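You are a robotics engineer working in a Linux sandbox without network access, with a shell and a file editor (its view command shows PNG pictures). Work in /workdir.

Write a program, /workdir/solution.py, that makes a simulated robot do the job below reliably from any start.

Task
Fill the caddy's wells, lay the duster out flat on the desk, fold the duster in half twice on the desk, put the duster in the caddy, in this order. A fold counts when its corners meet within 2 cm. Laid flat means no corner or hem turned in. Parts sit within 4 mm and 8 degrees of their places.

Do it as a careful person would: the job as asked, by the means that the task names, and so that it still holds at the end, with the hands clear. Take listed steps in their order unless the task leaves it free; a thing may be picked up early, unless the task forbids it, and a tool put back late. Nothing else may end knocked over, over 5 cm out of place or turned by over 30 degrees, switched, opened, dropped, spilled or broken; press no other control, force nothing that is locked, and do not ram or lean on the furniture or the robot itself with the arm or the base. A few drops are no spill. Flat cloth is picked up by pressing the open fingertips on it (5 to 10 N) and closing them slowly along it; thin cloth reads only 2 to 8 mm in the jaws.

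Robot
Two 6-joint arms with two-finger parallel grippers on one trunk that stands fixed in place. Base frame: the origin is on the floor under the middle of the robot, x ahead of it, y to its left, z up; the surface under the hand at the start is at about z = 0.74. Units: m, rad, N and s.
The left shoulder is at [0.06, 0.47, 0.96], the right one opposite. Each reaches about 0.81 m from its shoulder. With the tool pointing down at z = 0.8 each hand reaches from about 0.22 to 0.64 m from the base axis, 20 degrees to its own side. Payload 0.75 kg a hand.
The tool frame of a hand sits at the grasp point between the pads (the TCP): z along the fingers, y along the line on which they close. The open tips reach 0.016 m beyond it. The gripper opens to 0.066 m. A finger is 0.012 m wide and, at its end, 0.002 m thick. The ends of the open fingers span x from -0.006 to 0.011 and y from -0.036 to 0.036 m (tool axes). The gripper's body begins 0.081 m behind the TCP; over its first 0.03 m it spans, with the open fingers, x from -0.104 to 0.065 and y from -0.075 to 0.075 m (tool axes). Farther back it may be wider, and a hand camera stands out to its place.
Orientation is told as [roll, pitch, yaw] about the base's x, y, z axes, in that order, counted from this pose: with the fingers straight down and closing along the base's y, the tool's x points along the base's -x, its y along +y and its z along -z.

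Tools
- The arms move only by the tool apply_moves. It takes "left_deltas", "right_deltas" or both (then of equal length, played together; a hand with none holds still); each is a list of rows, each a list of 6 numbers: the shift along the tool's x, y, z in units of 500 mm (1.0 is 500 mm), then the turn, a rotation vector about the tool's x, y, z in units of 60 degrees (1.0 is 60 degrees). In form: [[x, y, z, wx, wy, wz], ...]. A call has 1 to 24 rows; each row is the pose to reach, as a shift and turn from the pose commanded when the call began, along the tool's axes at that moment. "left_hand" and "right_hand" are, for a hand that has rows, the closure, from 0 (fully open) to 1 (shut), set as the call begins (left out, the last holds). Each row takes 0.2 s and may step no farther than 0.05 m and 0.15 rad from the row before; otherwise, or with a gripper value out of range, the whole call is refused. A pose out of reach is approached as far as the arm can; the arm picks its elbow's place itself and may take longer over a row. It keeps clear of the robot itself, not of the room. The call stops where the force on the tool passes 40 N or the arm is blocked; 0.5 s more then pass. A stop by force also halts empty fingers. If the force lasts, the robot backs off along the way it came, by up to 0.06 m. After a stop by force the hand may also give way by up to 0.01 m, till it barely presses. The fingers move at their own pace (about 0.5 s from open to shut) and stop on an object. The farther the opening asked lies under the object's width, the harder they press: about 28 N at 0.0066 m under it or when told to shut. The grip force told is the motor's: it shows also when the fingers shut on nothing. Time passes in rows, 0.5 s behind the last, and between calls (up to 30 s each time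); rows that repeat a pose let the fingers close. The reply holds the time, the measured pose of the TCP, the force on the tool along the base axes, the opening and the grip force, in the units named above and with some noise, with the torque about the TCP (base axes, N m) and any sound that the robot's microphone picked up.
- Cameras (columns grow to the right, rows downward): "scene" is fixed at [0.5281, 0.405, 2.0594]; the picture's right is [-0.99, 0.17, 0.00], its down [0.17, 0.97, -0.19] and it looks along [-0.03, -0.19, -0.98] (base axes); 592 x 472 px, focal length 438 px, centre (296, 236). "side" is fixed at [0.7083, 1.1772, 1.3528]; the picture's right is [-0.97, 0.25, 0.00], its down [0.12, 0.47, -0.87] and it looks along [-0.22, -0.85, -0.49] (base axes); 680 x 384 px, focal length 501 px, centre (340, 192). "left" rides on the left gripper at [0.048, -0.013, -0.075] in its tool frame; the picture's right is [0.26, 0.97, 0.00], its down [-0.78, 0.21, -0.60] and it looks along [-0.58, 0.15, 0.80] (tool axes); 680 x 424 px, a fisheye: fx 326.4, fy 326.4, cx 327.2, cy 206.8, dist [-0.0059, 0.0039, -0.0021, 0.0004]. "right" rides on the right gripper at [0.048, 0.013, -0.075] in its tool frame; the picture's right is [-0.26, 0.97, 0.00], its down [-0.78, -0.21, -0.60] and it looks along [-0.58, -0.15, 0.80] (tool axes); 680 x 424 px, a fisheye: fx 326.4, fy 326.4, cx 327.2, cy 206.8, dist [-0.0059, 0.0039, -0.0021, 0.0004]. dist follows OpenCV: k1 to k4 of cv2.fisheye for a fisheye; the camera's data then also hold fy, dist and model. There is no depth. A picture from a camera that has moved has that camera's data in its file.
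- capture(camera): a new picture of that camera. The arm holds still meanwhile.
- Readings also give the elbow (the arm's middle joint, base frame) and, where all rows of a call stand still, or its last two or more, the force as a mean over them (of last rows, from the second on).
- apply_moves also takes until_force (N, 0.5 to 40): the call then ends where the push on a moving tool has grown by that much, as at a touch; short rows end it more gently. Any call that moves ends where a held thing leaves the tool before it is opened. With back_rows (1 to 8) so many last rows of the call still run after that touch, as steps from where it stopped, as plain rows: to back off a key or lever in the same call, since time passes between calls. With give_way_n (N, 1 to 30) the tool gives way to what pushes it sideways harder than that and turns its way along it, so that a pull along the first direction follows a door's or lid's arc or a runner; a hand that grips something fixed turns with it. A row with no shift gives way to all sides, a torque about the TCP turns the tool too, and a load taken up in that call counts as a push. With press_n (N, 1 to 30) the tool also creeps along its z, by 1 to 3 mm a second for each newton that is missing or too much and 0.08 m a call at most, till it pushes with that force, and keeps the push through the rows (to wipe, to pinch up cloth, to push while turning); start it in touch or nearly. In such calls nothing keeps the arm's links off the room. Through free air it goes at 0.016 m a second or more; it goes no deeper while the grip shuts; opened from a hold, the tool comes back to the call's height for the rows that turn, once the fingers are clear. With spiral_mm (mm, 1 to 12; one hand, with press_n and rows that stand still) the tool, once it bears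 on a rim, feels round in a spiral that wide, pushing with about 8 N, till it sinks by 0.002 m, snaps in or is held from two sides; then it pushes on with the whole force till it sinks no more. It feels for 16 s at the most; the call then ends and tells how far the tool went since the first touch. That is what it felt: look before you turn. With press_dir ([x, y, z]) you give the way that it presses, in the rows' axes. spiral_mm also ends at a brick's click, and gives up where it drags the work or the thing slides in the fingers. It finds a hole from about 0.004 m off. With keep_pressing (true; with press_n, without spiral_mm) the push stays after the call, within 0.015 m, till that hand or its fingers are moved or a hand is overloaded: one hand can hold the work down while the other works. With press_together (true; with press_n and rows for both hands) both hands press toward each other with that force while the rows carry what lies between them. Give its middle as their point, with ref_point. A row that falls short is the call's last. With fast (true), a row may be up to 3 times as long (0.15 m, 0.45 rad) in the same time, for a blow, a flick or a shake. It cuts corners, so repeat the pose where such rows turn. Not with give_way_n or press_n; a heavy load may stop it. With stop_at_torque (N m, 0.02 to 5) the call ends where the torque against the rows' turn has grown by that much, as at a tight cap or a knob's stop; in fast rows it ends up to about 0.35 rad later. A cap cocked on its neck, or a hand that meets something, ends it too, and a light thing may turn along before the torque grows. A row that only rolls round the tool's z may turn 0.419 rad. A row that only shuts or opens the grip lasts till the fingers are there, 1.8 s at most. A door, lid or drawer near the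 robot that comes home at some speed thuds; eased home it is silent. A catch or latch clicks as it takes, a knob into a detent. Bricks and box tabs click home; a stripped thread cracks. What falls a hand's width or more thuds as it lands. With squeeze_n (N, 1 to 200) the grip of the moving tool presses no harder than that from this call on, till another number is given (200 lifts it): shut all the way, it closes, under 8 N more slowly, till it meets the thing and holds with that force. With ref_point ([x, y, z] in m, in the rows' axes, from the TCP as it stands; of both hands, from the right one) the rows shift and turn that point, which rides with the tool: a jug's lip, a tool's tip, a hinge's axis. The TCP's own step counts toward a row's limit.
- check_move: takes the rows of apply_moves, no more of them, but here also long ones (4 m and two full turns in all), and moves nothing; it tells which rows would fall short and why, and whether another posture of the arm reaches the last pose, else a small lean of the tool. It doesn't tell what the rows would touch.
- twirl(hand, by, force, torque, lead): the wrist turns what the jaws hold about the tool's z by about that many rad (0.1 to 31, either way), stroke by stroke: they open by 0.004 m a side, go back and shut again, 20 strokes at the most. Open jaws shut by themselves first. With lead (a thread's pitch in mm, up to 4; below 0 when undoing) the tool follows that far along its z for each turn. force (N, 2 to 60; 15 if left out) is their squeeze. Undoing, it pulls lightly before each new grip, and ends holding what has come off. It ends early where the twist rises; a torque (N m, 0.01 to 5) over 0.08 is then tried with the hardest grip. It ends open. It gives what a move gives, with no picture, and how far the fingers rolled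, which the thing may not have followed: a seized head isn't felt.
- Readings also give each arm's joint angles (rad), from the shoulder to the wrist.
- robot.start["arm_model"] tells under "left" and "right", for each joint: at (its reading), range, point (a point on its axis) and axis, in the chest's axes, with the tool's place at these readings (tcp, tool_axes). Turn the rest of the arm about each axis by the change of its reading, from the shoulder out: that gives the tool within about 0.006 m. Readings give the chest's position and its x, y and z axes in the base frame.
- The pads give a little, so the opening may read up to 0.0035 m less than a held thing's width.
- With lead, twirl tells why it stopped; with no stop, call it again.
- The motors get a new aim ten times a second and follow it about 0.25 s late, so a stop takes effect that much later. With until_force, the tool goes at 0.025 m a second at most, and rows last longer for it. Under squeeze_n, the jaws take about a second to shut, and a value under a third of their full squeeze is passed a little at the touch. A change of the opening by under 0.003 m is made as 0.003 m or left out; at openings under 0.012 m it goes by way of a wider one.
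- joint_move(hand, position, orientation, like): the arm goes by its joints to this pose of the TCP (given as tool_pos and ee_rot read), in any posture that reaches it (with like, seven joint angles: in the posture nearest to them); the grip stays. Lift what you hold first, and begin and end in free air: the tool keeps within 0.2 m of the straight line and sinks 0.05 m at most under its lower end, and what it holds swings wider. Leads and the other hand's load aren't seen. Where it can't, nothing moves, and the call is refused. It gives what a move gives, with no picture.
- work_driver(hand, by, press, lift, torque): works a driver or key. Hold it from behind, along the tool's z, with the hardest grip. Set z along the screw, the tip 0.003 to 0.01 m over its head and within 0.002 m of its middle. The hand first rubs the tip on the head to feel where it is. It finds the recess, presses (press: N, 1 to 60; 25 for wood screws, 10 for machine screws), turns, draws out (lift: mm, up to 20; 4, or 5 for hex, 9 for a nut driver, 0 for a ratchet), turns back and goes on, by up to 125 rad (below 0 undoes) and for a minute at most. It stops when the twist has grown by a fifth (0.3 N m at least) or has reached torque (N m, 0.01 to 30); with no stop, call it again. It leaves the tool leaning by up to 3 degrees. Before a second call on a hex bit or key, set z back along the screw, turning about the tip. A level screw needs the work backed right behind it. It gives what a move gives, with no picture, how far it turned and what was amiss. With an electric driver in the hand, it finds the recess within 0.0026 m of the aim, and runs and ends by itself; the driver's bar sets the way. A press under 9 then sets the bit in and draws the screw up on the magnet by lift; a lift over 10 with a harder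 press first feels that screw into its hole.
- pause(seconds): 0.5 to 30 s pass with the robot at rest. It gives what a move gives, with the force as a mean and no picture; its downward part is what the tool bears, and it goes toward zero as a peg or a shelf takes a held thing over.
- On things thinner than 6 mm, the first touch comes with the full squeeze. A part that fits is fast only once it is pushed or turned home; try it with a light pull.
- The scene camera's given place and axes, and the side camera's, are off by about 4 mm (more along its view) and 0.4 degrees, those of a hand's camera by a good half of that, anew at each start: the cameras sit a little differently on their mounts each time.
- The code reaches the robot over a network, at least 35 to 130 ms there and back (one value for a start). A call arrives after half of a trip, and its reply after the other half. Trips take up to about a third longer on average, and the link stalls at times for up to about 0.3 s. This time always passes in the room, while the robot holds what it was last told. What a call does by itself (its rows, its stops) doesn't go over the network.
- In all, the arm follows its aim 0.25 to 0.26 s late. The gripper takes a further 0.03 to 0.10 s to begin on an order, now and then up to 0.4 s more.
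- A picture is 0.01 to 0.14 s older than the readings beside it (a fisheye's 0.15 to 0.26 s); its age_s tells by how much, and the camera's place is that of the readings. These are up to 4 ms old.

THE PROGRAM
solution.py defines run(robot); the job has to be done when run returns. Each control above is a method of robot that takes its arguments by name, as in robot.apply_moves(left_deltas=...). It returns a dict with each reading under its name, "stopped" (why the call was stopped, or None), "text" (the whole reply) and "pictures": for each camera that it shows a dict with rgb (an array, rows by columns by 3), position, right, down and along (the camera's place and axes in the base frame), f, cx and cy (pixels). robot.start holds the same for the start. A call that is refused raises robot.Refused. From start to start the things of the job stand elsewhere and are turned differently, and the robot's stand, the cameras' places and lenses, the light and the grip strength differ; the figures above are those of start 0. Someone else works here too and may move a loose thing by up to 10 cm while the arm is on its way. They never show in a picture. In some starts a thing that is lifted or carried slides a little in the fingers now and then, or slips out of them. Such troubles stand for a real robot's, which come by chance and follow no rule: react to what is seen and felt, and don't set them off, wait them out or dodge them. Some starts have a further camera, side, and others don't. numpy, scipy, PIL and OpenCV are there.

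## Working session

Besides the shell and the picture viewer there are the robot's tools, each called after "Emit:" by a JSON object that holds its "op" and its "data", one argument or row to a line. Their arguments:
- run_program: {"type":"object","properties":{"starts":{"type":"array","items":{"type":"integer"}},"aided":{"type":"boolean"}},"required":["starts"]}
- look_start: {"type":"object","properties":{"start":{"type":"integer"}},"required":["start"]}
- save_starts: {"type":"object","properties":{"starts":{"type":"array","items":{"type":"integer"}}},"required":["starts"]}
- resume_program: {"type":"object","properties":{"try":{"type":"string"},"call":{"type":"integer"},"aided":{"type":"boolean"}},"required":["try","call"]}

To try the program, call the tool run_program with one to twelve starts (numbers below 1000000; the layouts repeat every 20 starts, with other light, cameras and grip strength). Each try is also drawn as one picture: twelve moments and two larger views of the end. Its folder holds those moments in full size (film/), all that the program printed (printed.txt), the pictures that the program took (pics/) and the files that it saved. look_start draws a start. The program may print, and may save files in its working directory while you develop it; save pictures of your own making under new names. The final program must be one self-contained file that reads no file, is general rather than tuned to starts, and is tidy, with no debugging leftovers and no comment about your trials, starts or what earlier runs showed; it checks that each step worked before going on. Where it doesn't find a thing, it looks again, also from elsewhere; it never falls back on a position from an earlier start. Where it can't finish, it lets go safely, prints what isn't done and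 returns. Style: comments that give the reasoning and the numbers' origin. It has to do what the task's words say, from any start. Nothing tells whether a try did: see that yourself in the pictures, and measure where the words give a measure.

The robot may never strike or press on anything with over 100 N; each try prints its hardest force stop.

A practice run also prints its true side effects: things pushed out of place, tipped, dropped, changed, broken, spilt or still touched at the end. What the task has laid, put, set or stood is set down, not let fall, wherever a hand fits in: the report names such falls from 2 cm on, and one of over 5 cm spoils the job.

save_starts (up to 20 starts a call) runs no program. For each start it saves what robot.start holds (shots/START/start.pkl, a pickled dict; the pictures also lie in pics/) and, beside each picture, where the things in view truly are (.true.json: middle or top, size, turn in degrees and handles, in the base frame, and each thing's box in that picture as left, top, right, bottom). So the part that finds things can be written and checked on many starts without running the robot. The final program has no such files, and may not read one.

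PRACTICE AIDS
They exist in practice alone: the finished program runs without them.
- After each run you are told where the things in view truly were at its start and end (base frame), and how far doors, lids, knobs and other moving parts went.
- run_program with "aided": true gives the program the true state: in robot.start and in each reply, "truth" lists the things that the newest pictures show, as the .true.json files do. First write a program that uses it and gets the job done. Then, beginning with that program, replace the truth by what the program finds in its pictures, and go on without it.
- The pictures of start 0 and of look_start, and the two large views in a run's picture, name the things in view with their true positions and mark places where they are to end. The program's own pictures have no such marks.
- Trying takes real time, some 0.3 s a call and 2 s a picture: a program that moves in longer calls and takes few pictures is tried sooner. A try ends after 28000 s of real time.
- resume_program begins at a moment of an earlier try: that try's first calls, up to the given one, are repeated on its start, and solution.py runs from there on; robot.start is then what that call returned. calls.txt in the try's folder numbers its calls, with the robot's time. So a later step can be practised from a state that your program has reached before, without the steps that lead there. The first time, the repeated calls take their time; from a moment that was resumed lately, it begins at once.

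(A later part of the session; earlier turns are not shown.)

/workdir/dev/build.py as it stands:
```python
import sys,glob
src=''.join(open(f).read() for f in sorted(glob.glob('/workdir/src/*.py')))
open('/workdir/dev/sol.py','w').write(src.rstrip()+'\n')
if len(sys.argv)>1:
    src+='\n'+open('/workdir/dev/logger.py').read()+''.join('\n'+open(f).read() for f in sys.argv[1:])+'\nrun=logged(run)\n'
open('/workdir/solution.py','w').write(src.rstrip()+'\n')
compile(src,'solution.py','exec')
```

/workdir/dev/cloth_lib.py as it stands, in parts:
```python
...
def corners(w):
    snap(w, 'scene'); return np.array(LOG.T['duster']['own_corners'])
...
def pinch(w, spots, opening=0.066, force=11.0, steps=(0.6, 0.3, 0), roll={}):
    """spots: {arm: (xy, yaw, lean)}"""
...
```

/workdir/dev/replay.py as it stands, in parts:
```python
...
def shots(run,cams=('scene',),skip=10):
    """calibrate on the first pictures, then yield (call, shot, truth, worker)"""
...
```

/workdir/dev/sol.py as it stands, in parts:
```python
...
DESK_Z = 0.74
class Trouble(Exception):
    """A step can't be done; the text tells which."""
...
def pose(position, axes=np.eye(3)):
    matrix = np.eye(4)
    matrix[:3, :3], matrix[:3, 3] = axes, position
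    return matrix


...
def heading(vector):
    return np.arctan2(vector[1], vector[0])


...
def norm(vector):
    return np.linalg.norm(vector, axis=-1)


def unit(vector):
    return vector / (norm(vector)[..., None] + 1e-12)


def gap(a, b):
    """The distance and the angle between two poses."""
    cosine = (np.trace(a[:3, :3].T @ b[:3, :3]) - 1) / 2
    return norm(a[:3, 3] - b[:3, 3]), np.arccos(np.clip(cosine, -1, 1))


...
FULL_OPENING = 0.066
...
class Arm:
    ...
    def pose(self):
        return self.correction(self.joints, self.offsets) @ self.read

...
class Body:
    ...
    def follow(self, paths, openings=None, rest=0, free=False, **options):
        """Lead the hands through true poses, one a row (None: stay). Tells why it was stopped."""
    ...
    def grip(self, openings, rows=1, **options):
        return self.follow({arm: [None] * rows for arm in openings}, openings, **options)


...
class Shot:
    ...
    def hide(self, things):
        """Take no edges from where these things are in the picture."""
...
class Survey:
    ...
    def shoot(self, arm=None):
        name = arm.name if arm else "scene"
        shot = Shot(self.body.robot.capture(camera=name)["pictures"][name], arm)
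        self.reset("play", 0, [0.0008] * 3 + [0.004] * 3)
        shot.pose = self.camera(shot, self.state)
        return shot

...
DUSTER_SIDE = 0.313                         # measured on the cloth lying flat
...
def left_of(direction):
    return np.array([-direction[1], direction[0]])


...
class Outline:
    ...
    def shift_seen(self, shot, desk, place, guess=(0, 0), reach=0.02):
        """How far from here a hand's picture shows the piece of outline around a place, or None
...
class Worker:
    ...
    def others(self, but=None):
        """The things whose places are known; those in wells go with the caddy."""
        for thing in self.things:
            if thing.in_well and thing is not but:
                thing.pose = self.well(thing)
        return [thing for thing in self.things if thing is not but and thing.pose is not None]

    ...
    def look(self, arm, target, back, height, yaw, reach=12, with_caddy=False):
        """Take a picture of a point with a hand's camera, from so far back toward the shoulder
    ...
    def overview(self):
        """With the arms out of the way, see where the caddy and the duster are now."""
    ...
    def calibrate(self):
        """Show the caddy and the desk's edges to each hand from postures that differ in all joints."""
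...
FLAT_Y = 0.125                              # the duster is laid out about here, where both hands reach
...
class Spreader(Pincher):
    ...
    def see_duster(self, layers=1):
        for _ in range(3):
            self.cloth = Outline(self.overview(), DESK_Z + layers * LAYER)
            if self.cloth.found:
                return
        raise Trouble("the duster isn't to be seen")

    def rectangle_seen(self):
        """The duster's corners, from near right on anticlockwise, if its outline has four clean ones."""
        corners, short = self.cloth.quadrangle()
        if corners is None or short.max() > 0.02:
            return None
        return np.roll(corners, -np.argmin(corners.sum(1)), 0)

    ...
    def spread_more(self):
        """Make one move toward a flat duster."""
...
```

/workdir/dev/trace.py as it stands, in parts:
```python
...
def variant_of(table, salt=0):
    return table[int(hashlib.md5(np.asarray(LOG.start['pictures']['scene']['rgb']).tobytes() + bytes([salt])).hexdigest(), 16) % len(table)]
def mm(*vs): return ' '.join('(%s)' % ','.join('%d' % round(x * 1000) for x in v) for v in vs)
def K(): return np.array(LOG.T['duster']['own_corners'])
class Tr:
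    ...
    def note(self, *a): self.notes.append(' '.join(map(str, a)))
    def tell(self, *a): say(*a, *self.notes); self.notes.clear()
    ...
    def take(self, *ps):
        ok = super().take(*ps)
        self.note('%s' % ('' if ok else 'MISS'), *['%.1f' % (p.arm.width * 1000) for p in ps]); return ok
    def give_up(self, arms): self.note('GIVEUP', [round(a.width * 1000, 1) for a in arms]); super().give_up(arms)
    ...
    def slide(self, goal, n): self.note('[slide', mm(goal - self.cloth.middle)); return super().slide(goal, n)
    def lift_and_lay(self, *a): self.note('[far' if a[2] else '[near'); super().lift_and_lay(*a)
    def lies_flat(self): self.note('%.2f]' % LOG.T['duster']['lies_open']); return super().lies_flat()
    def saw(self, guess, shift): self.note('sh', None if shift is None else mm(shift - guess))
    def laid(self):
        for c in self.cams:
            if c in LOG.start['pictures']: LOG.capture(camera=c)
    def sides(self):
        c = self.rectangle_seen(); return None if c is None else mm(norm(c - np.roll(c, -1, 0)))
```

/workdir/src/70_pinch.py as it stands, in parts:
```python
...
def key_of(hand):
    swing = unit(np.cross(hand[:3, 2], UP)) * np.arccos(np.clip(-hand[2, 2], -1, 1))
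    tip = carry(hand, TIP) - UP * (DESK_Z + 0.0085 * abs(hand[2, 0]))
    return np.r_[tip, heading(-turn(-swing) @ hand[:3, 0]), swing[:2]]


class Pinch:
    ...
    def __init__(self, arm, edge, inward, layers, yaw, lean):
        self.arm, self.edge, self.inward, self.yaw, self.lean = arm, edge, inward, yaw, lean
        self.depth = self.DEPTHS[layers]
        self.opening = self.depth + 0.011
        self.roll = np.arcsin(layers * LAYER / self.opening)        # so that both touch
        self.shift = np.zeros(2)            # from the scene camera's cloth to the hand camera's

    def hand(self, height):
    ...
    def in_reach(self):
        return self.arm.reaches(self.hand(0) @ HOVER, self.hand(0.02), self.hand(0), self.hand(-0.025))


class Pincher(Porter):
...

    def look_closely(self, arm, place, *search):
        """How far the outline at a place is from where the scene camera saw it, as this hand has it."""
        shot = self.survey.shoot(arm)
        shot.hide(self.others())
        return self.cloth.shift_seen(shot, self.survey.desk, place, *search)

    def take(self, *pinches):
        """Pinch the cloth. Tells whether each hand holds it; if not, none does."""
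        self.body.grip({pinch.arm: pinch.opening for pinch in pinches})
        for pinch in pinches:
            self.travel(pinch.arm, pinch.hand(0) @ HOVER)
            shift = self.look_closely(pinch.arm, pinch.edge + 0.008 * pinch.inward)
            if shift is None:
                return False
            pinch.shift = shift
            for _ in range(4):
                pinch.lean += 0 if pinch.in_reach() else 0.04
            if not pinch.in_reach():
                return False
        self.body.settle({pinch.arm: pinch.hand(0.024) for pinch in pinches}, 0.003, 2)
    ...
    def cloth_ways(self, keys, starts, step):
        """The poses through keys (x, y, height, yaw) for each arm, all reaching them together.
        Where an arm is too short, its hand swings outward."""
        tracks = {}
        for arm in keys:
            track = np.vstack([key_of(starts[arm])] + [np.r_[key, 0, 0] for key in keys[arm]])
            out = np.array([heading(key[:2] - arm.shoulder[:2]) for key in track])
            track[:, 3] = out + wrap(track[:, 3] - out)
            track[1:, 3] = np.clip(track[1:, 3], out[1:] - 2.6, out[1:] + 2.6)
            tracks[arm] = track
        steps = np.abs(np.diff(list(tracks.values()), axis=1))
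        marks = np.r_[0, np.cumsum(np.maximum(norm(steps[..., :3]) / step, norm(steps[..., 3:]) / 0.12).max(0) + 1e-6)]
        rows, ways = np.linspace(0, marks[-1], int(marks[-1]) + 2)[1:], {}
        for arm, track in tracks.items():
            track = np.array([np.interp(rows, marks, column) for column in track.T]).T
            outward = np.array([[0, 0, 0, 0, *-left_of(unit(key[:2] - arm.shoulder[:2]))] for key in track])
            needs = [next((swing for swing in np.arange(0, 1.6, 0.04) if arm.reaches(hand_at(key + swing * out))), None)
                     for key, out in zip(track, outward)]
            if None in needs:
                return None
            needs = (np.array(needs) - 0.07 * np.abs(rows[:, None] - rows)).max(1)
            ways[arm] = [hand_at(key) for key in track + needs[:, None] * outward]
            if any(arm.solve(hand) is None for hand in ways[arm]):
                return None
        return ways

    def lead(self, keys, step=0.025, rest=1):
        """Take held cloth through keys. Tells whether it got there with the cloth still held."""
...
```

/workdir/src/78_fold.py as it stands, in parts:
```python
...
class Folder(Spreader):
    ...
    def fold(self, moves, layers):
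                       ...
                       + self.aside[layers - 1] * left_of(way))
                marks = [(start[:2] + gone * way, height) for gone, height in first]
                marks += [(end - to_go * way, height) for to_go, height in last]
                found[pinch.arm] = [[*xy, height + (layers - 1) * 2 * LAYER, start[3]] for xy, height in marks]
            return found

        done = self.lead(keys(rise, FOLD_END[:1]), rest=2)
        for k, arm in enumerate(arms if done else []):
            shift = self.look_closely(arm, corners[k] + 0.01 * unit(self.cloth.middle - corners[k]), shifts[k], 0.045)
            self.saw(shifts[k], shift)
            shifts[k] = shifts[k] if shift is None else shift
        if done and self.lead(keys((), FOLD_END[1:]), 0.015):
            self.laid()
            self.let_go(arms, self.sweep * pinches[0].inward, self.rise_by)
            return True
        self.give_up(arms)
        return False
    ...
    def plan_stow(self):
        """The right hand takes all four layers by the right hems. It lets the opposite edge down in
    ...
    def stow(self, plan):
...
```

```bash
cd /workdir && cat src/45_outline.py src/47_things.py src/35_solids.py; cat dev/trace.py dev/logger.py
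```

```text
# ---------------------------------------------------------------------------------------------
# The duster's outline
# ---------------------------------------------------------------------------------------------
DUSTER_SIDE = 0.313                         # measured on the cloth lying flat
LAYER = 0.0045                              # how much each layer adds to a pile of it


def left_of(direction):
    return np.array([-direction[1], direction[0]])


def cloth_map(shot, plan, z):
    """Seen from above: 1 on cloth, -1 beside it, 0 where the picture doesn't tell.

    From above, nothing else has patches as yellow as 0.45, though the cloth's ridges may be as
    pale as 0.33; a pixel that is half desk has about 0.24. A hand's flat view pales it to 0.26.
    """
    if shot.arm:
        cloth = np.clip((shot.yellow - 0.19) / 0.07, -1, 1)
    else:
        core = cv2.dilate((shot.yellow > 0.45).astype(np.uint8), disc(4))
        cloth = np.clip((shot.yellow * core - 0.24) / 0.1, -1, 1)
    return plan.view(shot, np.where(shot.hidden, 0, cloth).astype(np.float32), z)


class Tip:
    """A place where the outline juts out, as it does at a corner of the cloth."""

    def __init__(self, outline, index):
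        self.index, self.xy = index, outline.points[index]
        near, far = (outline.points[(index + np.array([k, -k])) % len(outline.points)] - self.xy
                     for k in (12, 26))     # the outline has a point every 2 mm
        self.inward = unit(unit(near).sum(0))
        self.angle, wide = (np.arccos(unit(arms[0]) @ unit(arms[1])) for arms in (near, far))
        around = outline.inside & (norm(outline.plan.xy - self.xy) < 0.05)
        shade = outline.light[around]
        # A free corner is square, near its tip and farther in, and no pleat shades it.
        self.flaw = (abs(self.angle - np.pi / 2) + abs(wide - np.pi / 2)
                     + (3 * shade.std() / shade.mean() if len(shade) > 20 else 1))


class Outline:
    """The duster as the scene camera shows it."""

    def __init__(self, shot, z=DESK_Z + LAYER):
        self.shot, self.z = shot, z
        self.plan = Plan((0.1, -0.75), (1.0, 0.95), 0.002)
        mask = (cloth_map(shot, self.plan, z) > 0).astype(np.uint8)
        mask = cv2.morphologyEx(mask, cv2.MORPH_CLOSE, disc(3))     # over gleams on its ridges
        patches = blobs(mask, 0.005 / self.plan.cell ** 2)
        self.found = bool(patches)
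        if not patches:
            return
        mask = patches[0].astype(np.uint8)
        border = max(cv2.findContours(mask, cv2.RETR_EXTERNAL, cv2.CHAIN_APPROX_NONE)[0], key=len)
        self.inside = cv2.erode(mask, disc(3)) > 0
        self.light = self.plan.view(shot, shot.light, z)
        self.middle, self.area = self.plan.xy[mask > 0].mean(0), mask.sum() * self.plan.cell ** 2
        points = self.plan.place(border[:, 0])
        points = sum(np.roll(points, k, 0) for k in (-1, 0, 1)) / 3
        if cv2.contourArea(points.astype(np.float32), True) < 0:
            points = points[::-1]           # anticlockwise: the cloth lies to the left
        points = np.vstack([points, points[:1]])
        way = np.r_[0, np.cumsum(norm(np.diff(points, axis=0)))]
        self.points = np.c_[tuple(np.interp(np.arange(0, way[-1], 0.002), way, c) for c in points.T)]
        back, ahead = (unit(np.roll(self.points, k, 0) - self.points) for k in (10, -10))
        bend = np.pi - np.arctan2(ahead[:, 0] * back[:, 1] - ahead[:, 1] * back[:, 0],
                                  (ahead * back).sum(1)) % (2 * np.pi)
        most = np.max([np.roll(bend, k) for k in range(-10, 11)], axis=0)
        peaks = np.flatnonzero((bend == most) & (bend > 0.8))
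        self.tips = [Tip(self, k) for k in peaks[np.diff(peaks, prepend=-99) > 10]]

    def bulge(self, a, b):
        """How far the outline from one tip on to another swerves outward and inward."""
        count = (b.index - a.index) % len(self.points)
        across = (np.roll(self.points, -a.index, 0)[:count + 1] - a.xy) @ left_of(unit(b.xy - a.xy))
        return -across.min(), across.max()

    def quadrangle(self):
        """The corners (anticlockwise) of four lines fitted to the outline, and for each how far
        the cloth falls short of it."""
        corners = cv2.boxPoints(cv2.minAreaRect(self.points.astype(np.float32)))
        corners = corners[np.argsort([heading(corner - self.middle) for corner in corners])]
        for _ in range(2):
            lines = []
            for a, b in zip(corners, np.roll(corners, -1, 0)):
                along = (self.points - a) @ (b - a) / norm(b - a) ** 2
                across = (self.points - a) @ left_of(unit(b - a))
                side = self.points[(np.abs(along - 0.5) < 0.4) & (np.abs(across) < 0.035)]
                if len(side) < 15:
                    return None, None
                fit = cv2.fitLine(side.astype(np.float32), cv2.DIST_HUBER, 0.002, 0.01, 0.01).ravel()
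                lines.append(np.r_[left_of(fit), left_of(fit) @ fit[2:]])
            corners = np.array([np.linalg.lstsq(pair[:, :2], pair[:, 2], rcond=None)[0]
                                for pair in np.stack([np.roll(lines, 1, 0), lines], 1)])
        return corners, norm(self.points[:, None] - corners).min(0)

    def shift_seen(self, shot, desk, place, guess=(0, 0), reach=0.02):
        """How far from here a hand's picture shows the piece of outline around a place, or None
        if it shows nothing like it within reach of the guess."""
        cells, spare = 35, int(reach / 0.001)
        here, there = (Plan(middle - half * 0.001, middle + (half + 0.5) * 0.001, 0.001)
                       for middle, half in ((place, cells), (place + guess, cells + spare)))
        pattern = cloth_map(self.shot, here, self.z) * disc(cells)
        seen = cloth_map(shot, there, self.z) * (desk_margin(desk, there.xy) > 0)   # wood is yellow too
        told = cv2.matchTemplate(np.abs(seen), np.abs(pattern), cv2.TM_CCORR)
        match = cv2.matchTemplate(seen, pattern, cv2.TM_CCORR) / np.maximum(told, 0.25 * pattern.size)
        shifts = there.xy[cells:-cells, cells:-cells] - place
        # Along a straight hem all shifts fit alike; the one nearest to the guess is taken.
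        best = np.unravel_index((match - 0.024 * (norm(shifts - guess) / reach) ** 2).argmax(), match.shape)
        return shifts[best] if match[best] > 0.72 else None


# ---------------------------------------------------------------------------------------------
# The four things that go into the wells
# ---------------------------------------------------------------------------------------------
def turned(*profile):
    """Points on a body of revolution with this profile of (radius, height)."""
    return np.array([[*(radius * toward(angle)), z] for radius, z in profile
                     for angle in np.linspace(0, 2 * np.pi, 48, endpoint=False)])


def block(size):
    return lattice(np.multiply(size, (-0.5, -0.5, 0)), np.multiply(size, (0.5, 0.5, 1)), 1.0)


def silhouette(points, eye, count=60):
    """The outline of a convex body seen from eye, as an edge with normals pointing inward."""
    middle = points.mean(0)
    axes = np.linalg.svd((middle - eye)[None])[2]
    seen = (points - eye) @ axes.T
    flat = (seen[:, 1:] / np.abs(seen[:, :1])).astype(np.float32)
    hull = cv2.convexHull(flat, returnPoints=False)[:, 0]
    hull = np.r_[hull, hull[0]]
    way = np.r_[0, np.cumsum(norm(np.diff(flat[hull], axis=0)))]
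    marks = (np.arange(count) + 0.5) / count * way[-1]
    on = np.c_[tuple(np.interp(marks, way, column) for column in points[hull].T)]
    return on, unit(np.diff(points[hull], axis=0))[np.searchsorted(way, marks) - 1], unit(middle - on)


def likeness(shot, colour):
    """An image that is about 1 on this colour and about 0 on the desk, the caddy and the others.

    Measured as (teal, yellow): blue (0.17, -0.22), tan (-0.11, 0.2), the sponge's pink
    (-0.21, -0.07) and green (0.24, 0.15), the caddy (0.24, 0), the duster (-0.08, 0.45).
    """
    teal, yellow = shot.teal, shot.yellow
    if colour == "blue":
        image = np.minimum(-yellow, 2 * teal) / 0.2
    elif colour == "tan":
        image = np.minimum(yellow / 0.2, 1.5 - teal / 0.1)
    elif colour == "sponge":
        image = np.maximum(np.minimum(-teal, 0.1 - yellow) / 0.2, np.minimum(teal, yellow) / 0.12)
        image = cv2.morphologyEx(image, cv2.MORPH_CLOSE, disc(3))   # the seam between the colours
    elif colour == "grey":                  # without hue, and 15 to 50 % darker than the desk
        image = np.clip((1.05 - shot.light) / 0.4, 0, 1.5) * np.clip(1.2 - np.hypot(teal, yellow) / 0.15, 0, 1)
    else:
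        image = shot.white * 1.5            # white: told from the desk only by its shadow
    return np.clip(image, 0, 1.5).astype(np.float32)


class Thing(Solid):
    """Parts are (colour, points of a convex body), the one that is easiest to find first."""

    def __init__(self, name, size, hold, parts=None, colour=None):
        super().__init__(None, size, parts is not None)
        self.name, self.hold = name, hold   # hold: how high above its foot it is gripped
        self.parts = parts or [(colour, block(size))]
        self.points = np.vstack([points for _, points in self.parts])
        self.squash = np.ones(3)
        self.in_well = self.at_rest = False
        self.held = self.held_width = None  # its pose in the tool's frame, and the opening on it

    def outlines(self, where, eye):
        return [silhouette(carry(where, points * self.squash), eye) for _, points in self.parts]

    def open_outlines(self, where, shot):
        """Its parts' outlines, without what runs over another part or is down in the well."""
        edges = self.outlines(where, shot.pose[:3, 3])
        rings = [shot.project(points).astype(np.float32) for points, _, _ in edges]
        for k, (colour, _) in enumerate(self.parts):
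            shows = edges[k][0][:, 2] > (RIM_Z + 0.002 if self.in_well else 0)
            if len(edges) == 2 and colour != "blue":
                shows &= [cv2.pointPolygonTest(rings[1 - k], pixel.tolist(), True) < -1
                          for pixel in rings[k]]
            edges[k] = tuple(part[shows] for part in edges[k])
        return edges

    def filling(self, where):
        return carry(where, lattice(self.size * (-0.5, -0.5, 0), self.size * (0.5, 0.5, 1), 0.015)
                     if not self.is_round else self.points[::4])

    def rests(self):
        """The ways in which it can stand or lie on a level top, standing first."""
        tips = [np.eye(3), about_y(np.pi / 2)] + [turn([np.pi / 2, 0, 0])] * (not self.is_round)
        for k, tip in enumerate(tips):
            yaws = np.arange(0, 2 * np.pi if self.is_round else np.pi, np.pi / 16)
            for yaw in yaws[:1] if self.is_round and k == 0 else yaws:
                axes = about_z(yaw) @ tip
                yield pose(-UP * (self.points @ axes[2]).min(), axes), k == 0

    def spots(self, shot, desk):
        """Where the scene camera sees patches of its colour on the desk, the likeliest first."""
        colour, points = self.parts[0]
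        z = DESK_Z + points[:, 2].mean()
        plan = Plan(desk[:2] - DESK_SIZE / 2 - 0.03, desk[:2] + DESK_SIZE / 2 + 0.03, 0.003)
        if colour == "grey":
            # Shadows are grey, too, but they lie beside something dark or coloured. In the caddy
            # it shows as a gap in the teal.
            plain = (np.hypot(shot.teal, shot.yellow) < 0.04).astype(np.uint8)
            dark = cv2.morphologyEx(shot.white, cv2.MORPH_BLACKHAT, disc(11)) / 0.2
            image = np.maximum(np.minimum(dark, 1) * cv2.erode(plain, disc(3)), cv2.morphologyEx(
                cv2.morphologyEx(plain, cv2.MORPH_OPEN, disc(3)), cv2.MORPH_TOPHAT, disc(14))
                * (cv2.blur(shot.teal, (31, 31)) > 0.13))
        else:
            image = likeness(shot, colour)
        counts = (shot.hidden == 0) & (cv2.dilate(shot.yellow, disc(6)) < 0.38)
        if colour in ("grey", "tan"):       # as are the steel table and the floor
            rows, columns = np.indices(image.shape)
            behind = shot.on_plane(np.dstack([columns, rows]), DESK_Z)[..., :2]
            counts &= (np.abs(behind - desk[:2]) < DESK_SIZE / 2 - 0.008).all(-1)
        image = cv2.GaussianBlur(plan.view(shot, (image * counts).astype(np.float32), z), (0, 0), 3)
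        found = []
        while image.max() > 0.15 and len(found) < 4:
            near = norm(plan.xy - plan.xy[np.unravel_index(image.argmax(), image.shape)]) < 0.04
            found.append(np.r_[plan.xy[near & (image > 0.6 * image.max())].mean(0), z])
            image[near] = 0
        return found

    def search(self, shot, point, floor, reach=0.03):
        """Try all rests on a top at height floor, at all shifts about the sight line to a point."""
        tries = []
        images = [np.minimum(likeness(shot, colour), 1) for colour, _ in self.parts]
        shifts = lattice((-reach, -reach, 0), (reach, reach, 0), 0.003)
        for rest, stands in self.rests():
            key = carry(rest, self.parts[0][1].mean(0))
            where = shifted(rest, np.r_[point[:2] - key[:2], floor])
            score = np.zeros(len(shifts))
            for image, (points, _, inward) in zip(images, self.open_outlines(where, shot)):
                if not len(points):
                    continue
                places = points[::2] + shifts[:, None]
                inside, outside = (shot.project(places + side * inward[::2]) for side in (0.003, -0.003))
                rise = np.clip(sample(image, inside) - sample(image, outside), -0.2, 0.4)
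                score += np.where(sample(shot.hidden, outside, 1, nearest=True), 0.05, rise).sum(1)
            tries.append((score.max(), shifted(where, shifts[score.argmax()]), stands))
        tries.sort(key=lambda entry: -entry[0])
        tries = [entry for entry in tries if entry[2]][:6] + [entry for entry in tries if not entry[2]][:6]
        fits = [(*self.fit_resting(shot, where, 6), stands) for _, where, stands in tries]
        return max(fits, key=lambda fit: fit[1] + 0.05 * fit[2])[:2]

    def fit_resting(self, shot, where, reach):
        middle = pose(carry(where, UP * self.size[2] / 2))
        return self.fit(shot, where, middle, (0.01, 0.01, 0.001, 0.002, 0.002, 0.3), reach)

    def fit(self, shot, where, pivot, spread, reach, least=0.07):
        """Fit a pose to the picture, shifting and turning it by about spread in the pivot's axes.

        Gives the pose and the share of the outline in view that the picture bears out.
        """
        images = [likeness(shot, colour) for colour, _ in self.parts]
        change, stiff = np.zeros(6), np.diag(1 / np.square(spread))
        spans = [span for span in (30, 20, 12, 6, 4, 3) if span <= reach]
        for span in spans[:1] + spans + spans[-1:]:
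            moved = pivot @ nudge(change) @ inverse(pivot) @ where
            found, shares = [], []
            for image, edge in zip(images, self.open_outlines(moved, shot)):
                if not len(edge[0]):
                    continue
                good, pixels, across = shot.crossings(image, edge, span, least)
                found.append((edge[0][good], pixels[good], across[good]))
                shares.append(good.sum() / max(shot.shows(edge[0]).sum(), 20))
            points, pixels, across = joined(found)
            if len(points) < 8:
                return where, 0.0
            local = carry(inverse(pivot @ nudge(change)), points)
            misfits = [((shot.project(carry(pivot @ nudge(change + step), local)) - pixels) * across).sum(1)
                       for step in np.vstack([np.zeros(6), 1e-5 * np.eye(6)])]
            misfit, slope = misfits[0], (np.array(misfits[1:]) - misfits[0]).T / 1e-5
            step = np.zeros(6)
            for _ in range(4):              # weighted as in Survey.fit
                weight = 1 / (1 + ((misfit + slope @ step) / (span / 3)) ** 2) / 1.5 ** 2
                step = -np.linalg.solve(stiff + slope.T @ (slope * weight[:, None]),
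                                        slope.T @ (weight * misfit) + stiff @ change)
            change = change + step
        return pivot @ nudge(change) @ inverse(pivot) @ where, 0.7 * shares[0] + 0.3 * shares[-1]


def the_things():
    """Their measures were taken from close pictures. The short ones come first, so that the
    hand doesn't have to work beside the tall ones."""
    return [Thing("pumice block", (0.0254, 0.0454, 0.07), 0.058, colour="grey"),
            Thing("pot brush", (0.05, 0.05, 0.073), 0.059,
                  [("tan", turned((0.0255, 0), (0.0252, 0.032), (0.014, 0.043))),
                   ("tan", turned((0.012, 0.042), (0.0163, 0.052), (0.0163, 0.066), (0.009, 0.0735)))]),
            Thing("dry sponge", (0.03, 0.055, 0.085), 0.066, colour="sponge"),
            Thing("polish bottle", (0.038, 0.038, 0.114), 0.072,
                  [("blue", turned((0.012, 0.097), (0.012, 0.114))),
                   ("white", turned((0.018, 0), (0.019, 0.002), (0.019, 0.084), (0.017, 0.09), (0.011, 0.097)))])]


# ---------------------------------------------------------------------------------------------
# Solids, for keeping the hands off what they aren't to touch
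# ---------------------------------------------------------------------------------------------
def lattice(low, high, step):
    """Points that fill a box, no farther apart than step."""
    marks = [np.linspace(a, b, int(np.ceil((b - a) / step)) + 1) for a, b in zip(low, high)]
    return np.array(list(itertools.product(*marks)))


# In the tool's frame: the fingers' rail, the block beside it, the camera, and the wrist's motors.
# The outer measures are the task's; their division was read from pictures of the hand.
HAND_BODY = np.vstack([lattice((-0.033, -0.078, -0.111), (0.033, 0.078, -0.081), 0.018),
                       lattice((-0.108, -0.026, -0.111), (-0.05, 0.026, -0.081), 0.018),
                       lattice((0.035, -0.032, -0.1), (0.066, 0.032, -0.068), 0.016),
                       lattice((-0.035, -0.035, -0.23), (0.035, 0.035, -0.13), 0.035)])
# A finger is a wedge, 12 by 2 mm at its end and about 40 by 42 mm at the rail.
FINGER = np.array([(x, y, TIP_LENGTH - back) for back in np.arange(0, 0.097, 0.008)
                   for x in (-0.006 - 0.1 * back, 0.006 + 0.2 * back) for y in (0, 0.002 + 0.42 * back)])


def hand_points(opening):
    finger = FINGER + [0, opening / 2, 0]
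    return np.vstack([HAND_BODY, finger, finger * [1, -1, 1]])


class Solid:
    """A box or a cylinder. Its pose is that of its foot's middle."""

    def __init__(self, where, size, is_round=False):
        self.pose, self.size, self.is_round = where, np.asarray(size, float), is_round

    def distance(self, points):
        out = np.abs(carry(inverse(self.pose), points) - UP * self.size[2] / 2)
        if self.is_round:
            out = np.stack([norm(out[..., :2]), 0 * out[..., 0], out[..., 2]], -1)
        out = out - self.size / 2
        return norm(np.maximum(out, 0)) + np.minimum(out.max(-1), 0)


def clearance(points, poses, solids):
    """The least distance to any of the solids that points get when carried through these poses."""
    swept = np.vstack([carry(where, points) for where in poses])
    return min([solid.distance(swept).min() for solid in solids], default=1.0)


# The slab that the arms are bolted to, with 5 mm to spare.
STAND = Solid(pose([-0.105, 0, 0.78]), (0.6, 1.4, 0.14))
DESK = Solid(pose([0.6, 0, 0]), (2, 3, DESK_Z))


import hashlib
def variant_of(table, salt=0):
    return table[int(hashlib.md5(np.asarray(LOG.start['pictures']['scene']['rgb']).tobytes() + bytes([salt])).hexdigest(), 16) % len(table)]
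def mm(*vs): return ' '.join('(%s)' % ','.join('%d' % round(x * 1000) for x in v) for v in vs)
def K(): return np.array(LOG.T['duster']['own_corners'])
class Tr:
    notes = []; cams = ()
    def note(self, *a): self.notes.append(' '.join(map(str, a)))
    def tell(self, *a): say(*a, *self.notes); self.notes.clear()
    def pressed(self, ps):
        if any(abs(p.arm.force[2] - 11) > 3 for p in ps): self.note('fz', [round(p.arm.force[2]) for p in ps])
    def take(self, *ps):
        ok = super().take(*ps)
        self.note('%s' % ('' if ok else 'MISS'), *['%.1f' % (p.arm.width * 1000) for p in ps]); return ok
    def give_up(self, arms): self.note('GIVEUP', [round(a.width * 1000, 1) for a in arms]); super().give_up(arms)
    def pull_corner(self, h): self.note('[drag' if h < .1 else '[TOSS'); super().pull_corner(h)
    def laying(self, o, t): self.note('IO'[int(o)] + 't' * int(t))
    def slide(self, goal, n): self.note('[slide', mm(goal - self.cloth.middle)); return super().slide(goal, n)
    def lift_and_lay(self, *a): self.note('[far' if a[2] else '[near'); super().lift_and_lay(*a)
    def lies_flat(self): self.note('%.2f]' % LOG.T['duster']['lies_open']); return super().lies_flat()
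    def saw(self, guess, shift): self.note('sh', None if shift is None else mm(shift - guess))
    def laid(self):
        for c in self.cams:
            if c in LOG.start['pictures']: LOG.capture(camera=c)
    def sides(self):
        c = self.rectangle_seen(); return None if c is None else mm(norm(c - np.roll(c, -1, 0)))
import pickle, time, traceback
np.set_printoptions(precision=3, suppress=True, linewidth=200)
class Logged:
    def __init__(s, r):
        s.r = r; s.start = dict(r.start)
        if 'left_tool_pos' not in s.start: s.start = dict(r.pause(seconds=0.5))
        if 'left' not in s.start.get('pictures', {}):
            caps = [r.capture(camera=c) for c in ('left', 'right', 'scene')]
            s.start['pictures'] = {k: v for c in caps for k, v in c['pictures'].items()}; s.start['pictures']['side'] = None
            s.start['truth'] = [t for c in caps for t in c.get('truth', [])]
        r = type('R', (), dict(start=s.start, Refused=r.Refused)); s.Refused = r.Refused; s.log = [('start', None, r.start)]; s.T = {}; s.t = 0
        s.see(r.start); s.start_truth = dict(s.T)
    def see(s, o):
        s.t = o.get('t', s.t)
        for t in o.get('truth', []): s.T[t['name'] + ('_top' if 'top' in t else '')] = t
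    def __getattr__(s, n):
        def f(**k):
            try: o = getattr(s.r, n)(**k)
            except s.r.Refused as e:
                s.log.append((n, k, {'refused': str(e)})); print('  [call %d refused: %s]' % (len(s.log) - 1, e)); raise
            s.log.append((n, k, o)); s.see(o)
            if o.get('stopped') and 'held thing' not in o['stopped']: print('  [call %d stopped: %s]' % (len(s.log) - 1, o['stopped'][8:70]))
            return o
        return f
def logged(fn):
    def run(robot):
        global LOG
        LOG = Logged(robot); t0 = time.time()
        try: fn(LOG)
        except Exception: print(''.join(traceback.format_exc().splitlines(True)[-1:]), [(f.name, f.lineno) for f in traceback.extract_tb(__import__('sys').exc_info()[2])][1:])
        finally:
            pickle.dump(LOG.log, open('log.pkl', 'wb')); pass
    return run
def say(*a): print('%3d %5.0fs' % (len(LOG.log) - 1, LOG.t), *a)
```

```bash
cd /workdir && ls dev runs 2>/dev/null | tr '\n' ' ' | cut -c1-1500; echo; ls -d */ ; cat dev/t_fold.py; grep -l "middle of the cloth\|ridge\|centre pinch" dev/exp*.py; python3 - <<'E'
import pickle,glob
f=sorted(glob.glob('*/019_start100/log.pkl'))[0]
L=pickle.load(open(f,'rb'))
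for n,k,o in L[::-1]:
    ts=[t for t in o.get('truth',[]) if t['name']=='duster']
    if ts: print(ts[0]); break
E
```

```text
dev: NOTES.md V1.pkl a.png b.png build.py cloth_lib.py crop.py crop2.py ed.py exp1.py exp10.py exp11.py exp12.py exp13.py exp2.py exp3.py exp4.py exp5.py exp6.py exp7.py exp8.py exp9.py fake.py fit0.py fit1.py fit2.py item_crops.py kin0.py layouts.py logger.py mont.py old_75.txt plot_lay.py probe_lib.py replay.py showlog.py sol.py t_colours.py t_drag.py t_dry.py t_dry2.py t_fit.py t_fold.py t_fold2.py t_heaps.py t_ins.py t_ins2.py t_ins3.py t_ins4.py t_outline.py t_peek.py t_pinch.py t_plan.py t_pleat.py t_press.py t_profile.py t_scene.py t_seq.py t_shift.py t_spot.py t_spot2.py t_top.py t_why.py t_yel.py trace.py truth.py vis0.py zoom.py  runs: 002_start1 003_start1 004_start0 004_start17 004_start6 004_start9 005_start0 005_start1 005_start17 005_start5 005_start6 005_start9 006_start0 006_start11 006_start17 006_start6 006_start7 006_start9 007_start20 007_start26 007_start29 007_start31 007_start37 007_start40 007_start46 007_start49 007_start51 007_start57 008_start51 009_start37 010_start11 010_start13 010_start6 011_start0 011_start3 011_start5 011_start8 012_start15 012_start16 012_start18 012_start22 012_start32 012_start37 012_start44 012_start5 013_start60 013_start66 013_start69 013_start71 013_start77 013_start80 013_start86 013_start91 014_start60 014_start66 014_start69 014_start71 014_start77 014_start80 014_start86 014_start91 015_start77 016_start77 017_start60 017_start66 017_start69 017_start71 017_start77 017_start80 017_start86 017_start89 018_start89 01

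dev/
pics/
runs/
shots/
src/
start0/
from replay import *
import re,glob
def mm(v): return '(%s)'%','.join('%4d'%round(x*1000) for x in v)
def folds(run,which):
    t=open(f'/workdir/runs/{run}/printed.txt').read()
    ends=[(int(m[0]),m[1]) for m in re.findall(r'(\d+) +\d+s '+which+r' ([^f].*)',t)]
    if not ends: return
    w=next(shots(run))[3]; l=pickle.load(open(f'/workdir/runs/{run}/log.pkl','rb'))
    for e,txt in ends:
        c=max(i for i in range(e) if l[i][0]=='apply_moves' and l[i][1].get('left_hand')==1.0)
        o=min(i for i in range(c+1,e) if l[i][0]=='apply_moves' and 'left_hand' in l[i][1])
        def K(i): return np.array(truths(l[i][2])['duster']['own_corners'])-[0,0,.74]
        def tip(i,a):
            while 'left_tool_pos' not in l[i][2]: i-=1
            w.body.note(l[i][2]); return sol.key_of(a.pose)[:3]
        caps=[i for i in range(c,o) if l[i][0]=='capture']; pre=max(i for i in range(c) if l[i][0]=='capture')
        yield w,l,txt,pre,c,caps,o,e,K,tip
if __name__=='__main__':
  for run in sys.argv[1:]:
    for w,l,txt,pre,c,caps,o,e,K,tip in folds(run,'fold1'):
        print(run[4:],txt.split(')')[0].split('(')[0],txt[txt.index('sh'):])
        k=K(pre); s=np.argsort(k[:,0]); near=s[:2][np.argsort(k[s[:2],1])]; far=s[2:][np.argsort(k[s[2:],1])]
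        for j,a in enumerate((w.right,w.left)):
            n,f=near[j],far[j]; L=caps[j]
            print('  ',a.name[0],'pre tip-cor',mm(tip(c-1,a)-k[n]),'closed',mm((tip(c,a)-k[n])[:2]),'look held-tip',mm(K(L)[n]-tip(L,a)),'drawn',mm((K(L)[f]-k[f])[:2]),'end tip-far',mm(tip(o-1,a)-K(L)[f]),'far moved',mm((K(e)[f]-K(L)[f])[:2]),'top-tip',mm((K(e)[n]-tip(o-1,a))[:2]),'err',mm(K(e)[n]-K(e)[f]))
{'name': 'duster', 'centre': [0.456, 0.128, 0.743], 'corners': [[0.298, 0.283, 0.745], [0.303, -0.034, 0.743], [0.604, -0.024, 0.747], [0.609, 0.287, 0.747]], 'top_z': 0.76, 'own_corners': [[0.609, 0.287, 0.747], [0.298, 0.283, 0.745], [0.303, -0.034, 0.743], [0.609, -0.017, 0.76]], 'lies_open': 1.0}
```

```bash
cd /workdir; echo ...; for i in 4 5 6 7 8 10 11 12; do echo "== $i"; head -c 300 dev/exp$i.py; echo; done
```

```text
...
== 4
def two_hand(w, variant):
    L, R = w.left, w.right; b = w.body; s = w.survey
    x0 = max(s.desk[0] - 0.35, 0.25); yc = 0.12
    k = report(w, 'heap'); c = np.array(LOG.T['duster']['centre'])
    yaw = heading(c - k[3]); g = k[3, :2] + 0.02 * toward(yaw)
    pinch(w, {L: best_yaw(L, g, yaw)})
    
== 5
def two_hand(w, variant):
    L, R = w.left, w.right; b = w.body; s = w.survey
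    x0 = max(s.desk[0] - 0.35, 0.25); yc = variant.get('yc', 0.12)
    k = corners(w); c = np.array(LOG.T['duster']['centre'])
    yaw = heading(c - k[3]); g = k[3, :2] + 0.02 * toward(yaw)
    pinch_well(w, {L: best_yaw(
== 6
def lift_and_lay(w, k, ir, il, x0, yc, opening=0.04, inset=0.012):
    L, R = w.left, w.right; c = np.array(LOG.T['duster']['centre'])
    yr = heading(c - k[ir]); gr = k[ir, :2] + inset * toward(yr)
    yl = heading(c - k[il]); gl = k[il, :2] + (inset + 0.004) * toward(yl)
    sr = best_yaw(R, gr, 
== 7
def mm(*vs): return ' '.join('(%s)' % ','.join('%d' % round(x * 1000) for x in v) for v in vs)
def run(robot):
    w = Worker(robot); w.calibrate(); L = w.left; b = w.body; w.squeeze = 60
    k = corners(w); folded = LOG.T['duster']['lies_open'] < 0.7
    if folded: ids = list(np.argsort(-k[:, 1])[:
== 8
def place_of(n):
    t = LOG.T[n]; return np.array([*t['centre'][:2], np.radians(t['yaw'])])
def run(robot):
    w = Worker(robot); w.calibrate(); R = w.right; b = w.body; snap(w, 'scene')
    for n, h in (('polish bottle', .075), ('pot brush', .06), ('pumice block', .055), ('dry sponge', .068)):
  
== 10
import hashlib
def variant_of(table, salt=0):
    return table[int(hashlib.md5(np.asarray(LOG.start['pictures']['scene']['rgb']).tobytes() + bytes([salt])).hexdigest(), 16) % len(table)]
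def mm(*vs): return ' '.join('(%s)' % ','.join('%d' % round(x * 1000) for x in v) for v in vs)
def K(): return np
== 11
def mm(*vs): return ' '.join('(%s)' % ','.join('%d' % round(x * 1000) for x in v) for v in vs)
def K():
    LOG.capture(camera='scene'); return np.array(LOG.T['duster']['own_corners'])
def slide(w, arm, spot, by, height, yaw):
    w.body.grip({arm: 0})
    h = lambda xy, z: hand_at(np.r_[xy, z, yaw,
== 12
class G(Tr, Folder):
    marks = None; shoot = False
    def lift_and_lay(self, pinches, span):
        if not self.take(*pinches): return
        arms, half = self.body.arms, span / 2
        def keys(*marks):
            return {arm: [[x, FLAT_Y + arm.side * half, height, -arm.side * np.pi / 2] fo
```

```bash
cd /workdir && cp -r src dev/src_019 && python3 - <<'E'
from dev.ed import *
f='src/70_pinch.py'
sub(f,"""        self.shift = np.zeros(2)            # from the scene camera's cloth to the hand camera's
""","""        self.marks = [edge + 0.008 * inward]    # where the hand's camera is to find the outline
        self.shift = np.zeros(2)            # from the scene camera's cloth to the hand camera's
""")
sub(f,"""    def look_closely(self, arm, place, *search):
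        \"\"\"How far the outline at a place is from where the scene camera saw it, as this hand has it.\"\"\"
        shot = self.survey.shoot(arm)
        shot.hide(self.others())
        return self.cloth.shift_seen(shot, self.survey.desk, place, *search)
""","""    def look_closely(self, arm, places, *search):
        \"\"\"How far the outline at these places is from where the scene camera saw it, as this hand has it.\"\"\"
        shot = self.survey.shoot(arm)
        shot.hide(self.others())
        shifts = [self.cloth.shift_seen(shot, self.survey.desk, place, *search) for place in places]
        return None if any(shift is None for shift in shifts) else np.mean(shifts, 0)
""")
sub(f,"self.look_closely(pinch.arm, pinch.edge + 0.008 * pinch.inward)","self.look_closely(pinch.arm, pinch.marks)")
sub(f,"[np.r_[key, 0, 0] for key in keys[arm]]","[np.r_[key, 0, 0][:6] for key in keys[arm]]")
sub('src/78_fold.py',"self.look_closely(arm, corners[k] + 0.01 * unit(self.cloth.middle - corners[k]), shifts[k], 0.045)","self.look_closely(arm, [corners[k] + 0.01 * unit(self.cloth.middle - corners[k])], shifts[k], 0.045)")
E
cat > dev/exp14.py <<'E'
class Ridge(Pinch):
    def __init__(self, arm, point, across, opening, yaw, lean, marks):
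        self.arm, self.edge, self.inward, self.yaw, self.lean = arm, point, across, yaw, lean
        self.opening, self.depth, self.roll, self.marks, self.shift = opening, opening / 2, 0.0, marks, np.zeros(2)
class F(Tr, Folder):
    def ridge(self, arm, point, across, ahead, opening, marks):
        yaw = heading(left_of(across) * np.sign(left_of(across) @ ahead))
        for lean in np.arange(0, .7, .05):
            p = Ridge(arm, point, across, opening, yaw, lean, marks)
            if p.in_reach(): return p
    def pressed(self, ps):
        super().pressed(ps); LOG.capture(camera='scene'); self.k0 = K()
        self.note('off', *[mm([(key_of(p.arm.pose)[:2] - self.k0[:, :2].mean(0)) @ p.inward, p.shift @ p.inward]) for p in ps])
    def drape(self, ps, way, end, roll):
        if not self.take(*ps): return False
        LOG.capture(camera='scene'); self.note('drawn', mm((K() - self.k0)[self.I, :2] @ ps[0].inward))
        arms = [p.arm for p in ps]; starts = {a: key_of(a.pose) for a in arms}; mid = np.mean([s[:2] for s in starts.values()], 0)
        def keys(*marks):
            return {a: [[*(end - way * to_go + left_of(way) * (left_of(way) @ (s[:2] - mid))), h, s[3], *(left_of(way) * r * roll)] for to_go, h, r in marks] for a, s in starts.items()}
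        up = keys((.2, .17, 0))
        for a in arms: up[a] = [starts[a][:4] + [0, 0, .03, 0], starts[a][:4] + [0, 0, .17, 0]] + up[a]
        if self.lead(up, .025, rest=3):
            self.laid(); self.note('hang', mm(K()[self.I, 2] - DESK_Z), mm((K()[self.I, :2] - np.mean([key_of(a.pose)[:2] for a in arms], 0)) @ way))
            if self.lead(keys((.12, .125, .3), (.04, .05, 1), (0, .014, 1)), .02):
                self.laid(); self.note('held', mm(K()[self.I, :2] @ way - (K()[self.I, :2] @ way).min()))
                self.body.grip({a: min(a.width + .02, .066) for a in arms})
                k = {a: [np.r_[key_of(a.pose)] + [*(way * d), h, 0, 0, 0] for d, h in ((.04 * np.sin(roll) + .01, .03), (.06 * np.sin(roll) + .01, .08))] for a in arms}
                self.body.follow(self.cloth_ways(k, {a: a.pose for a in arms}, .02))
                return True
        self.give_up(arms); return False
def spread(w):
    for _ in range(12):
        w.see_duster()
        if w.lies_flat():
            c = w.rectangle_seen(); goal = np.array([w.near_x + DUSTER_SIDE / 2, FLAT_Y])
            if abs(heading(c[1] - c[0])) < .2:
                if norm(goal - w.cloth.middle) < .04 or not w.slide(goal, 1): return
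                continue
        w.spread_more()
    raise Trouble('not flat')
def run(robot):
    w = F(robot); w.calibrate()
    try:
        spread(w); w.tell('flat'); w.cams = ('side', 'scene')
        o1, roll = variant_of([.032, .046], 1), variant_of([0, .55], 2); o2 = variant_of([.045, .06], 3)
        k = K(); c = w.rectangle_seen(); I = w.I = [norm(k[:, :2] - x).argmin() for x in c]
        nr, fr, fl, nl = c; across = unit(fr + fl - nr - nl); ps = []
        for arm, a, b in ((w.right, nr, fr), (w.left, nl, fl)):
            inn = -left_of(across) * arm.side
            ps.append(w.ridge(arm, (a + b) / 2 + .028 * inn, across, inn, o1, [a + .085 * inn, b + .085 * inn]))
        ok = w.drape(ps, -across, np.array([.36, FLAT_Y]), roll)
        w.see_duster(2); k = K()[I]; w.tell('fold1', o1, roll, ok, mm(k[0] - k[1], k[3] - k[2]), w.sides())
        if not ok: return
        nr, fr, fl, nl = w.rectangle_seen(); across = unit(nl + fl - nr - fr); at = variant_of([.35, .5], 4)
        p = w.ridge(w.left, (nr + nl) / 2 * (1 - at) + (fr + fl) / 2 * at, across, fr - nr, o2, [.3 * nr + .7 * fr, .3 * nl + .7 * fl])
        ok = w.drape([p], across, np.array([p.edge[0] - .01, FLAT_Y + .01]), roll)
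        w.see_duster(4); k = K()[I]; w.tell('fold2', o2, at, ok, mm(*(k - k.mean(0))), w.sides())
        if not ok: return
        w.body.grip({w.left: FULL_OPENING}); w.look(w.left, np.r_[w.rectangle_seen()[1], DESK_Z], 0.04, 0.17, 0.6, 2); w.see_duster(4)
        w.stow_at = variant_of([.35, .5], 40); w.pressed = lambda ps: None
        ok = w.stow(w.plan_stow())
        w.overview(); k = K()[I]; w.tell('stow', w.stow_at, ok, mm(*(k - k.mean(0))), 'top', LOG.T['duster']['top_z'])
    finally:
        if w.notes: w.tell('END')
E
python3 dev/build.py dev/trace.py dev/exp14.py; cat dev/t_dry2.py; cat dev/fake.py | head -50
```

```text
from fake import *
for run in sys.argv[1:]:
    for i,shot,T,w0 in shots(run):
        if sol.gap(w0.left.pose,sol.pose([.13,.23,1.08]))[0]>.06: continue
        w=sol.Folder.__new__(sol.Folder); w.__dict__=dict(w0.__dict__); w.cloth=sol.Outline(shot); op=T['duster']['lies_open']; patch(w)
        w.pulled=[]; w.areas=[]; w.turn_over=True
        w.look_closely=lambda arm,place,guess=np.zeros(2),reach=0: guess+0.001
        c=w.rectangle_seen()
        if w.lies_flat(): print(i,'fold1',w.plan_first_fold() and w.fold(w.plan_first_fold(),1), sol.key_of(w.right.pose))
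        elif c is not None and i>100 and .45<op<.55: print(i,'fold2',w.fold(w.plan_second_fold(),2), sol.key_of(w.left.pose)); w.pull_corner(.4); print(w.pulled)
        elif c is not None and i>100 and op<.3: p=w.plan_stow(); print(i,'stow',p and w.stow(p), sol.key_of(w.right.pose)); w.pull_corner(.4); print(w.pulled)
        else:
            for t in (True,False): w.turn_over=t; w.areas=[]; w.spread_more(); print(i,w.pulled,sol.key_of(w.right.pose))
# a kinematic stand-in robot, to catch exceptions and unreachable poses without the simulator
from replay import *
from scipy.spatial.transform import Rotation
def patch(w):
    b=w.body
    def play(commands,openings=None,**k):
        for a,rows in commands.items():
            a.aim_joints=rows[-1]; a.aim=a.forward(rows[-1]); a.joints=getattr(a,'goal_joints',rows[-1]); a.read=a.forward(a.joints); a.force=np.array([0,0,11.])
            if openings and a in openings: a.width=max(openings[a],.003)
    def swing(a,t): play({a:a.commands([t])})
    b.play=play; b.swing=swing; w.look_closely=lambda *a: np.zeros(2); w.give_up=lambda a: print('GIVEUP')
```

```bash
cd /workdir/dev && cat replay.py | head -40; cat > t_dry3.py <<'E'
from fake import *
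class L:
    T={}; log=[0]; t=0; start={'pictures':{'scene':{'rgb':np.zeros(3)}}}
    def capture(self,**k): pass
sol.LOG=L(); sol.say=print
for run in sys.argv[1:]:
    S=list(shots(run))
    flat=[s for s in S if sol.gap(s[3].left.pose,sol.pose([.13,.23,1.08]))[0]<.06]
    break
E
sed -n 1,5p t_dry3.py >/dev/null
```

```text
import sys,pickle; sys.path.insert(0,'/workdir/dev')
import numpy as np, sol
np.set_printoptions(precision=3, suppress=True, linewidth=200)
class Replay:
    def __init__(s,run):
        s.log=pickle.load(open(f'/workdir/runs/{run}/log.pkl','rb')); s.start=s.log[0][2]; s.i=0; s.Refused=Exception
    def __getattr__(s,n):
        def f(**k):
            s.i+=1
            while s.log[s.i][0]!=n and n=='capture': s.i+=1
            if s.log[s.i][0]!=n: s.i-=1; return next(o for m,_,o in s.log[s.i::-1] if 'left_tool_pos' in o)
            return s.log[s.i][2]
        return f
def truths(o): return {t['name']+('_top' if 'top' in t else ''):t for t in o.get('truth',[])}
def shots(run,cams=('scene',),skip=10):
    """calibrate on the first pictures, then yield (call, shot, truth, worker)"""
    r=Replay(run); w=sol.Worker(r); s=w.survey; n=0; T={}; seen={}
    for i,(name,k,o) in enumerate(r.log):
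        T=dict(T,**truths(o))
        if 'left_tool_pos' in o: w.body.note(o)
        if name!='capture' or k['camera']=='side': continue
        n+=1; arm={'left':w.left,'right':w.right}.get(k['camera'])
        if n>skip and k['camera'] not in cams: continue
        shot=sol.Shot(o['pictures'][k['camera']],arm); s.reset('play',0,[.0008]*3+[.004]*3); shot.pose=s.camera(shot,s.state)
        if n==1: s.find_desk(shot)
        elif n==2: s.find_caddy(shot)
        elif n<=skip: seen[arm]=s.fit(shot,20 if seen.get(arm) else 45,n<10) or seen.get(arm)
        else: yield i,shot,T,w
```

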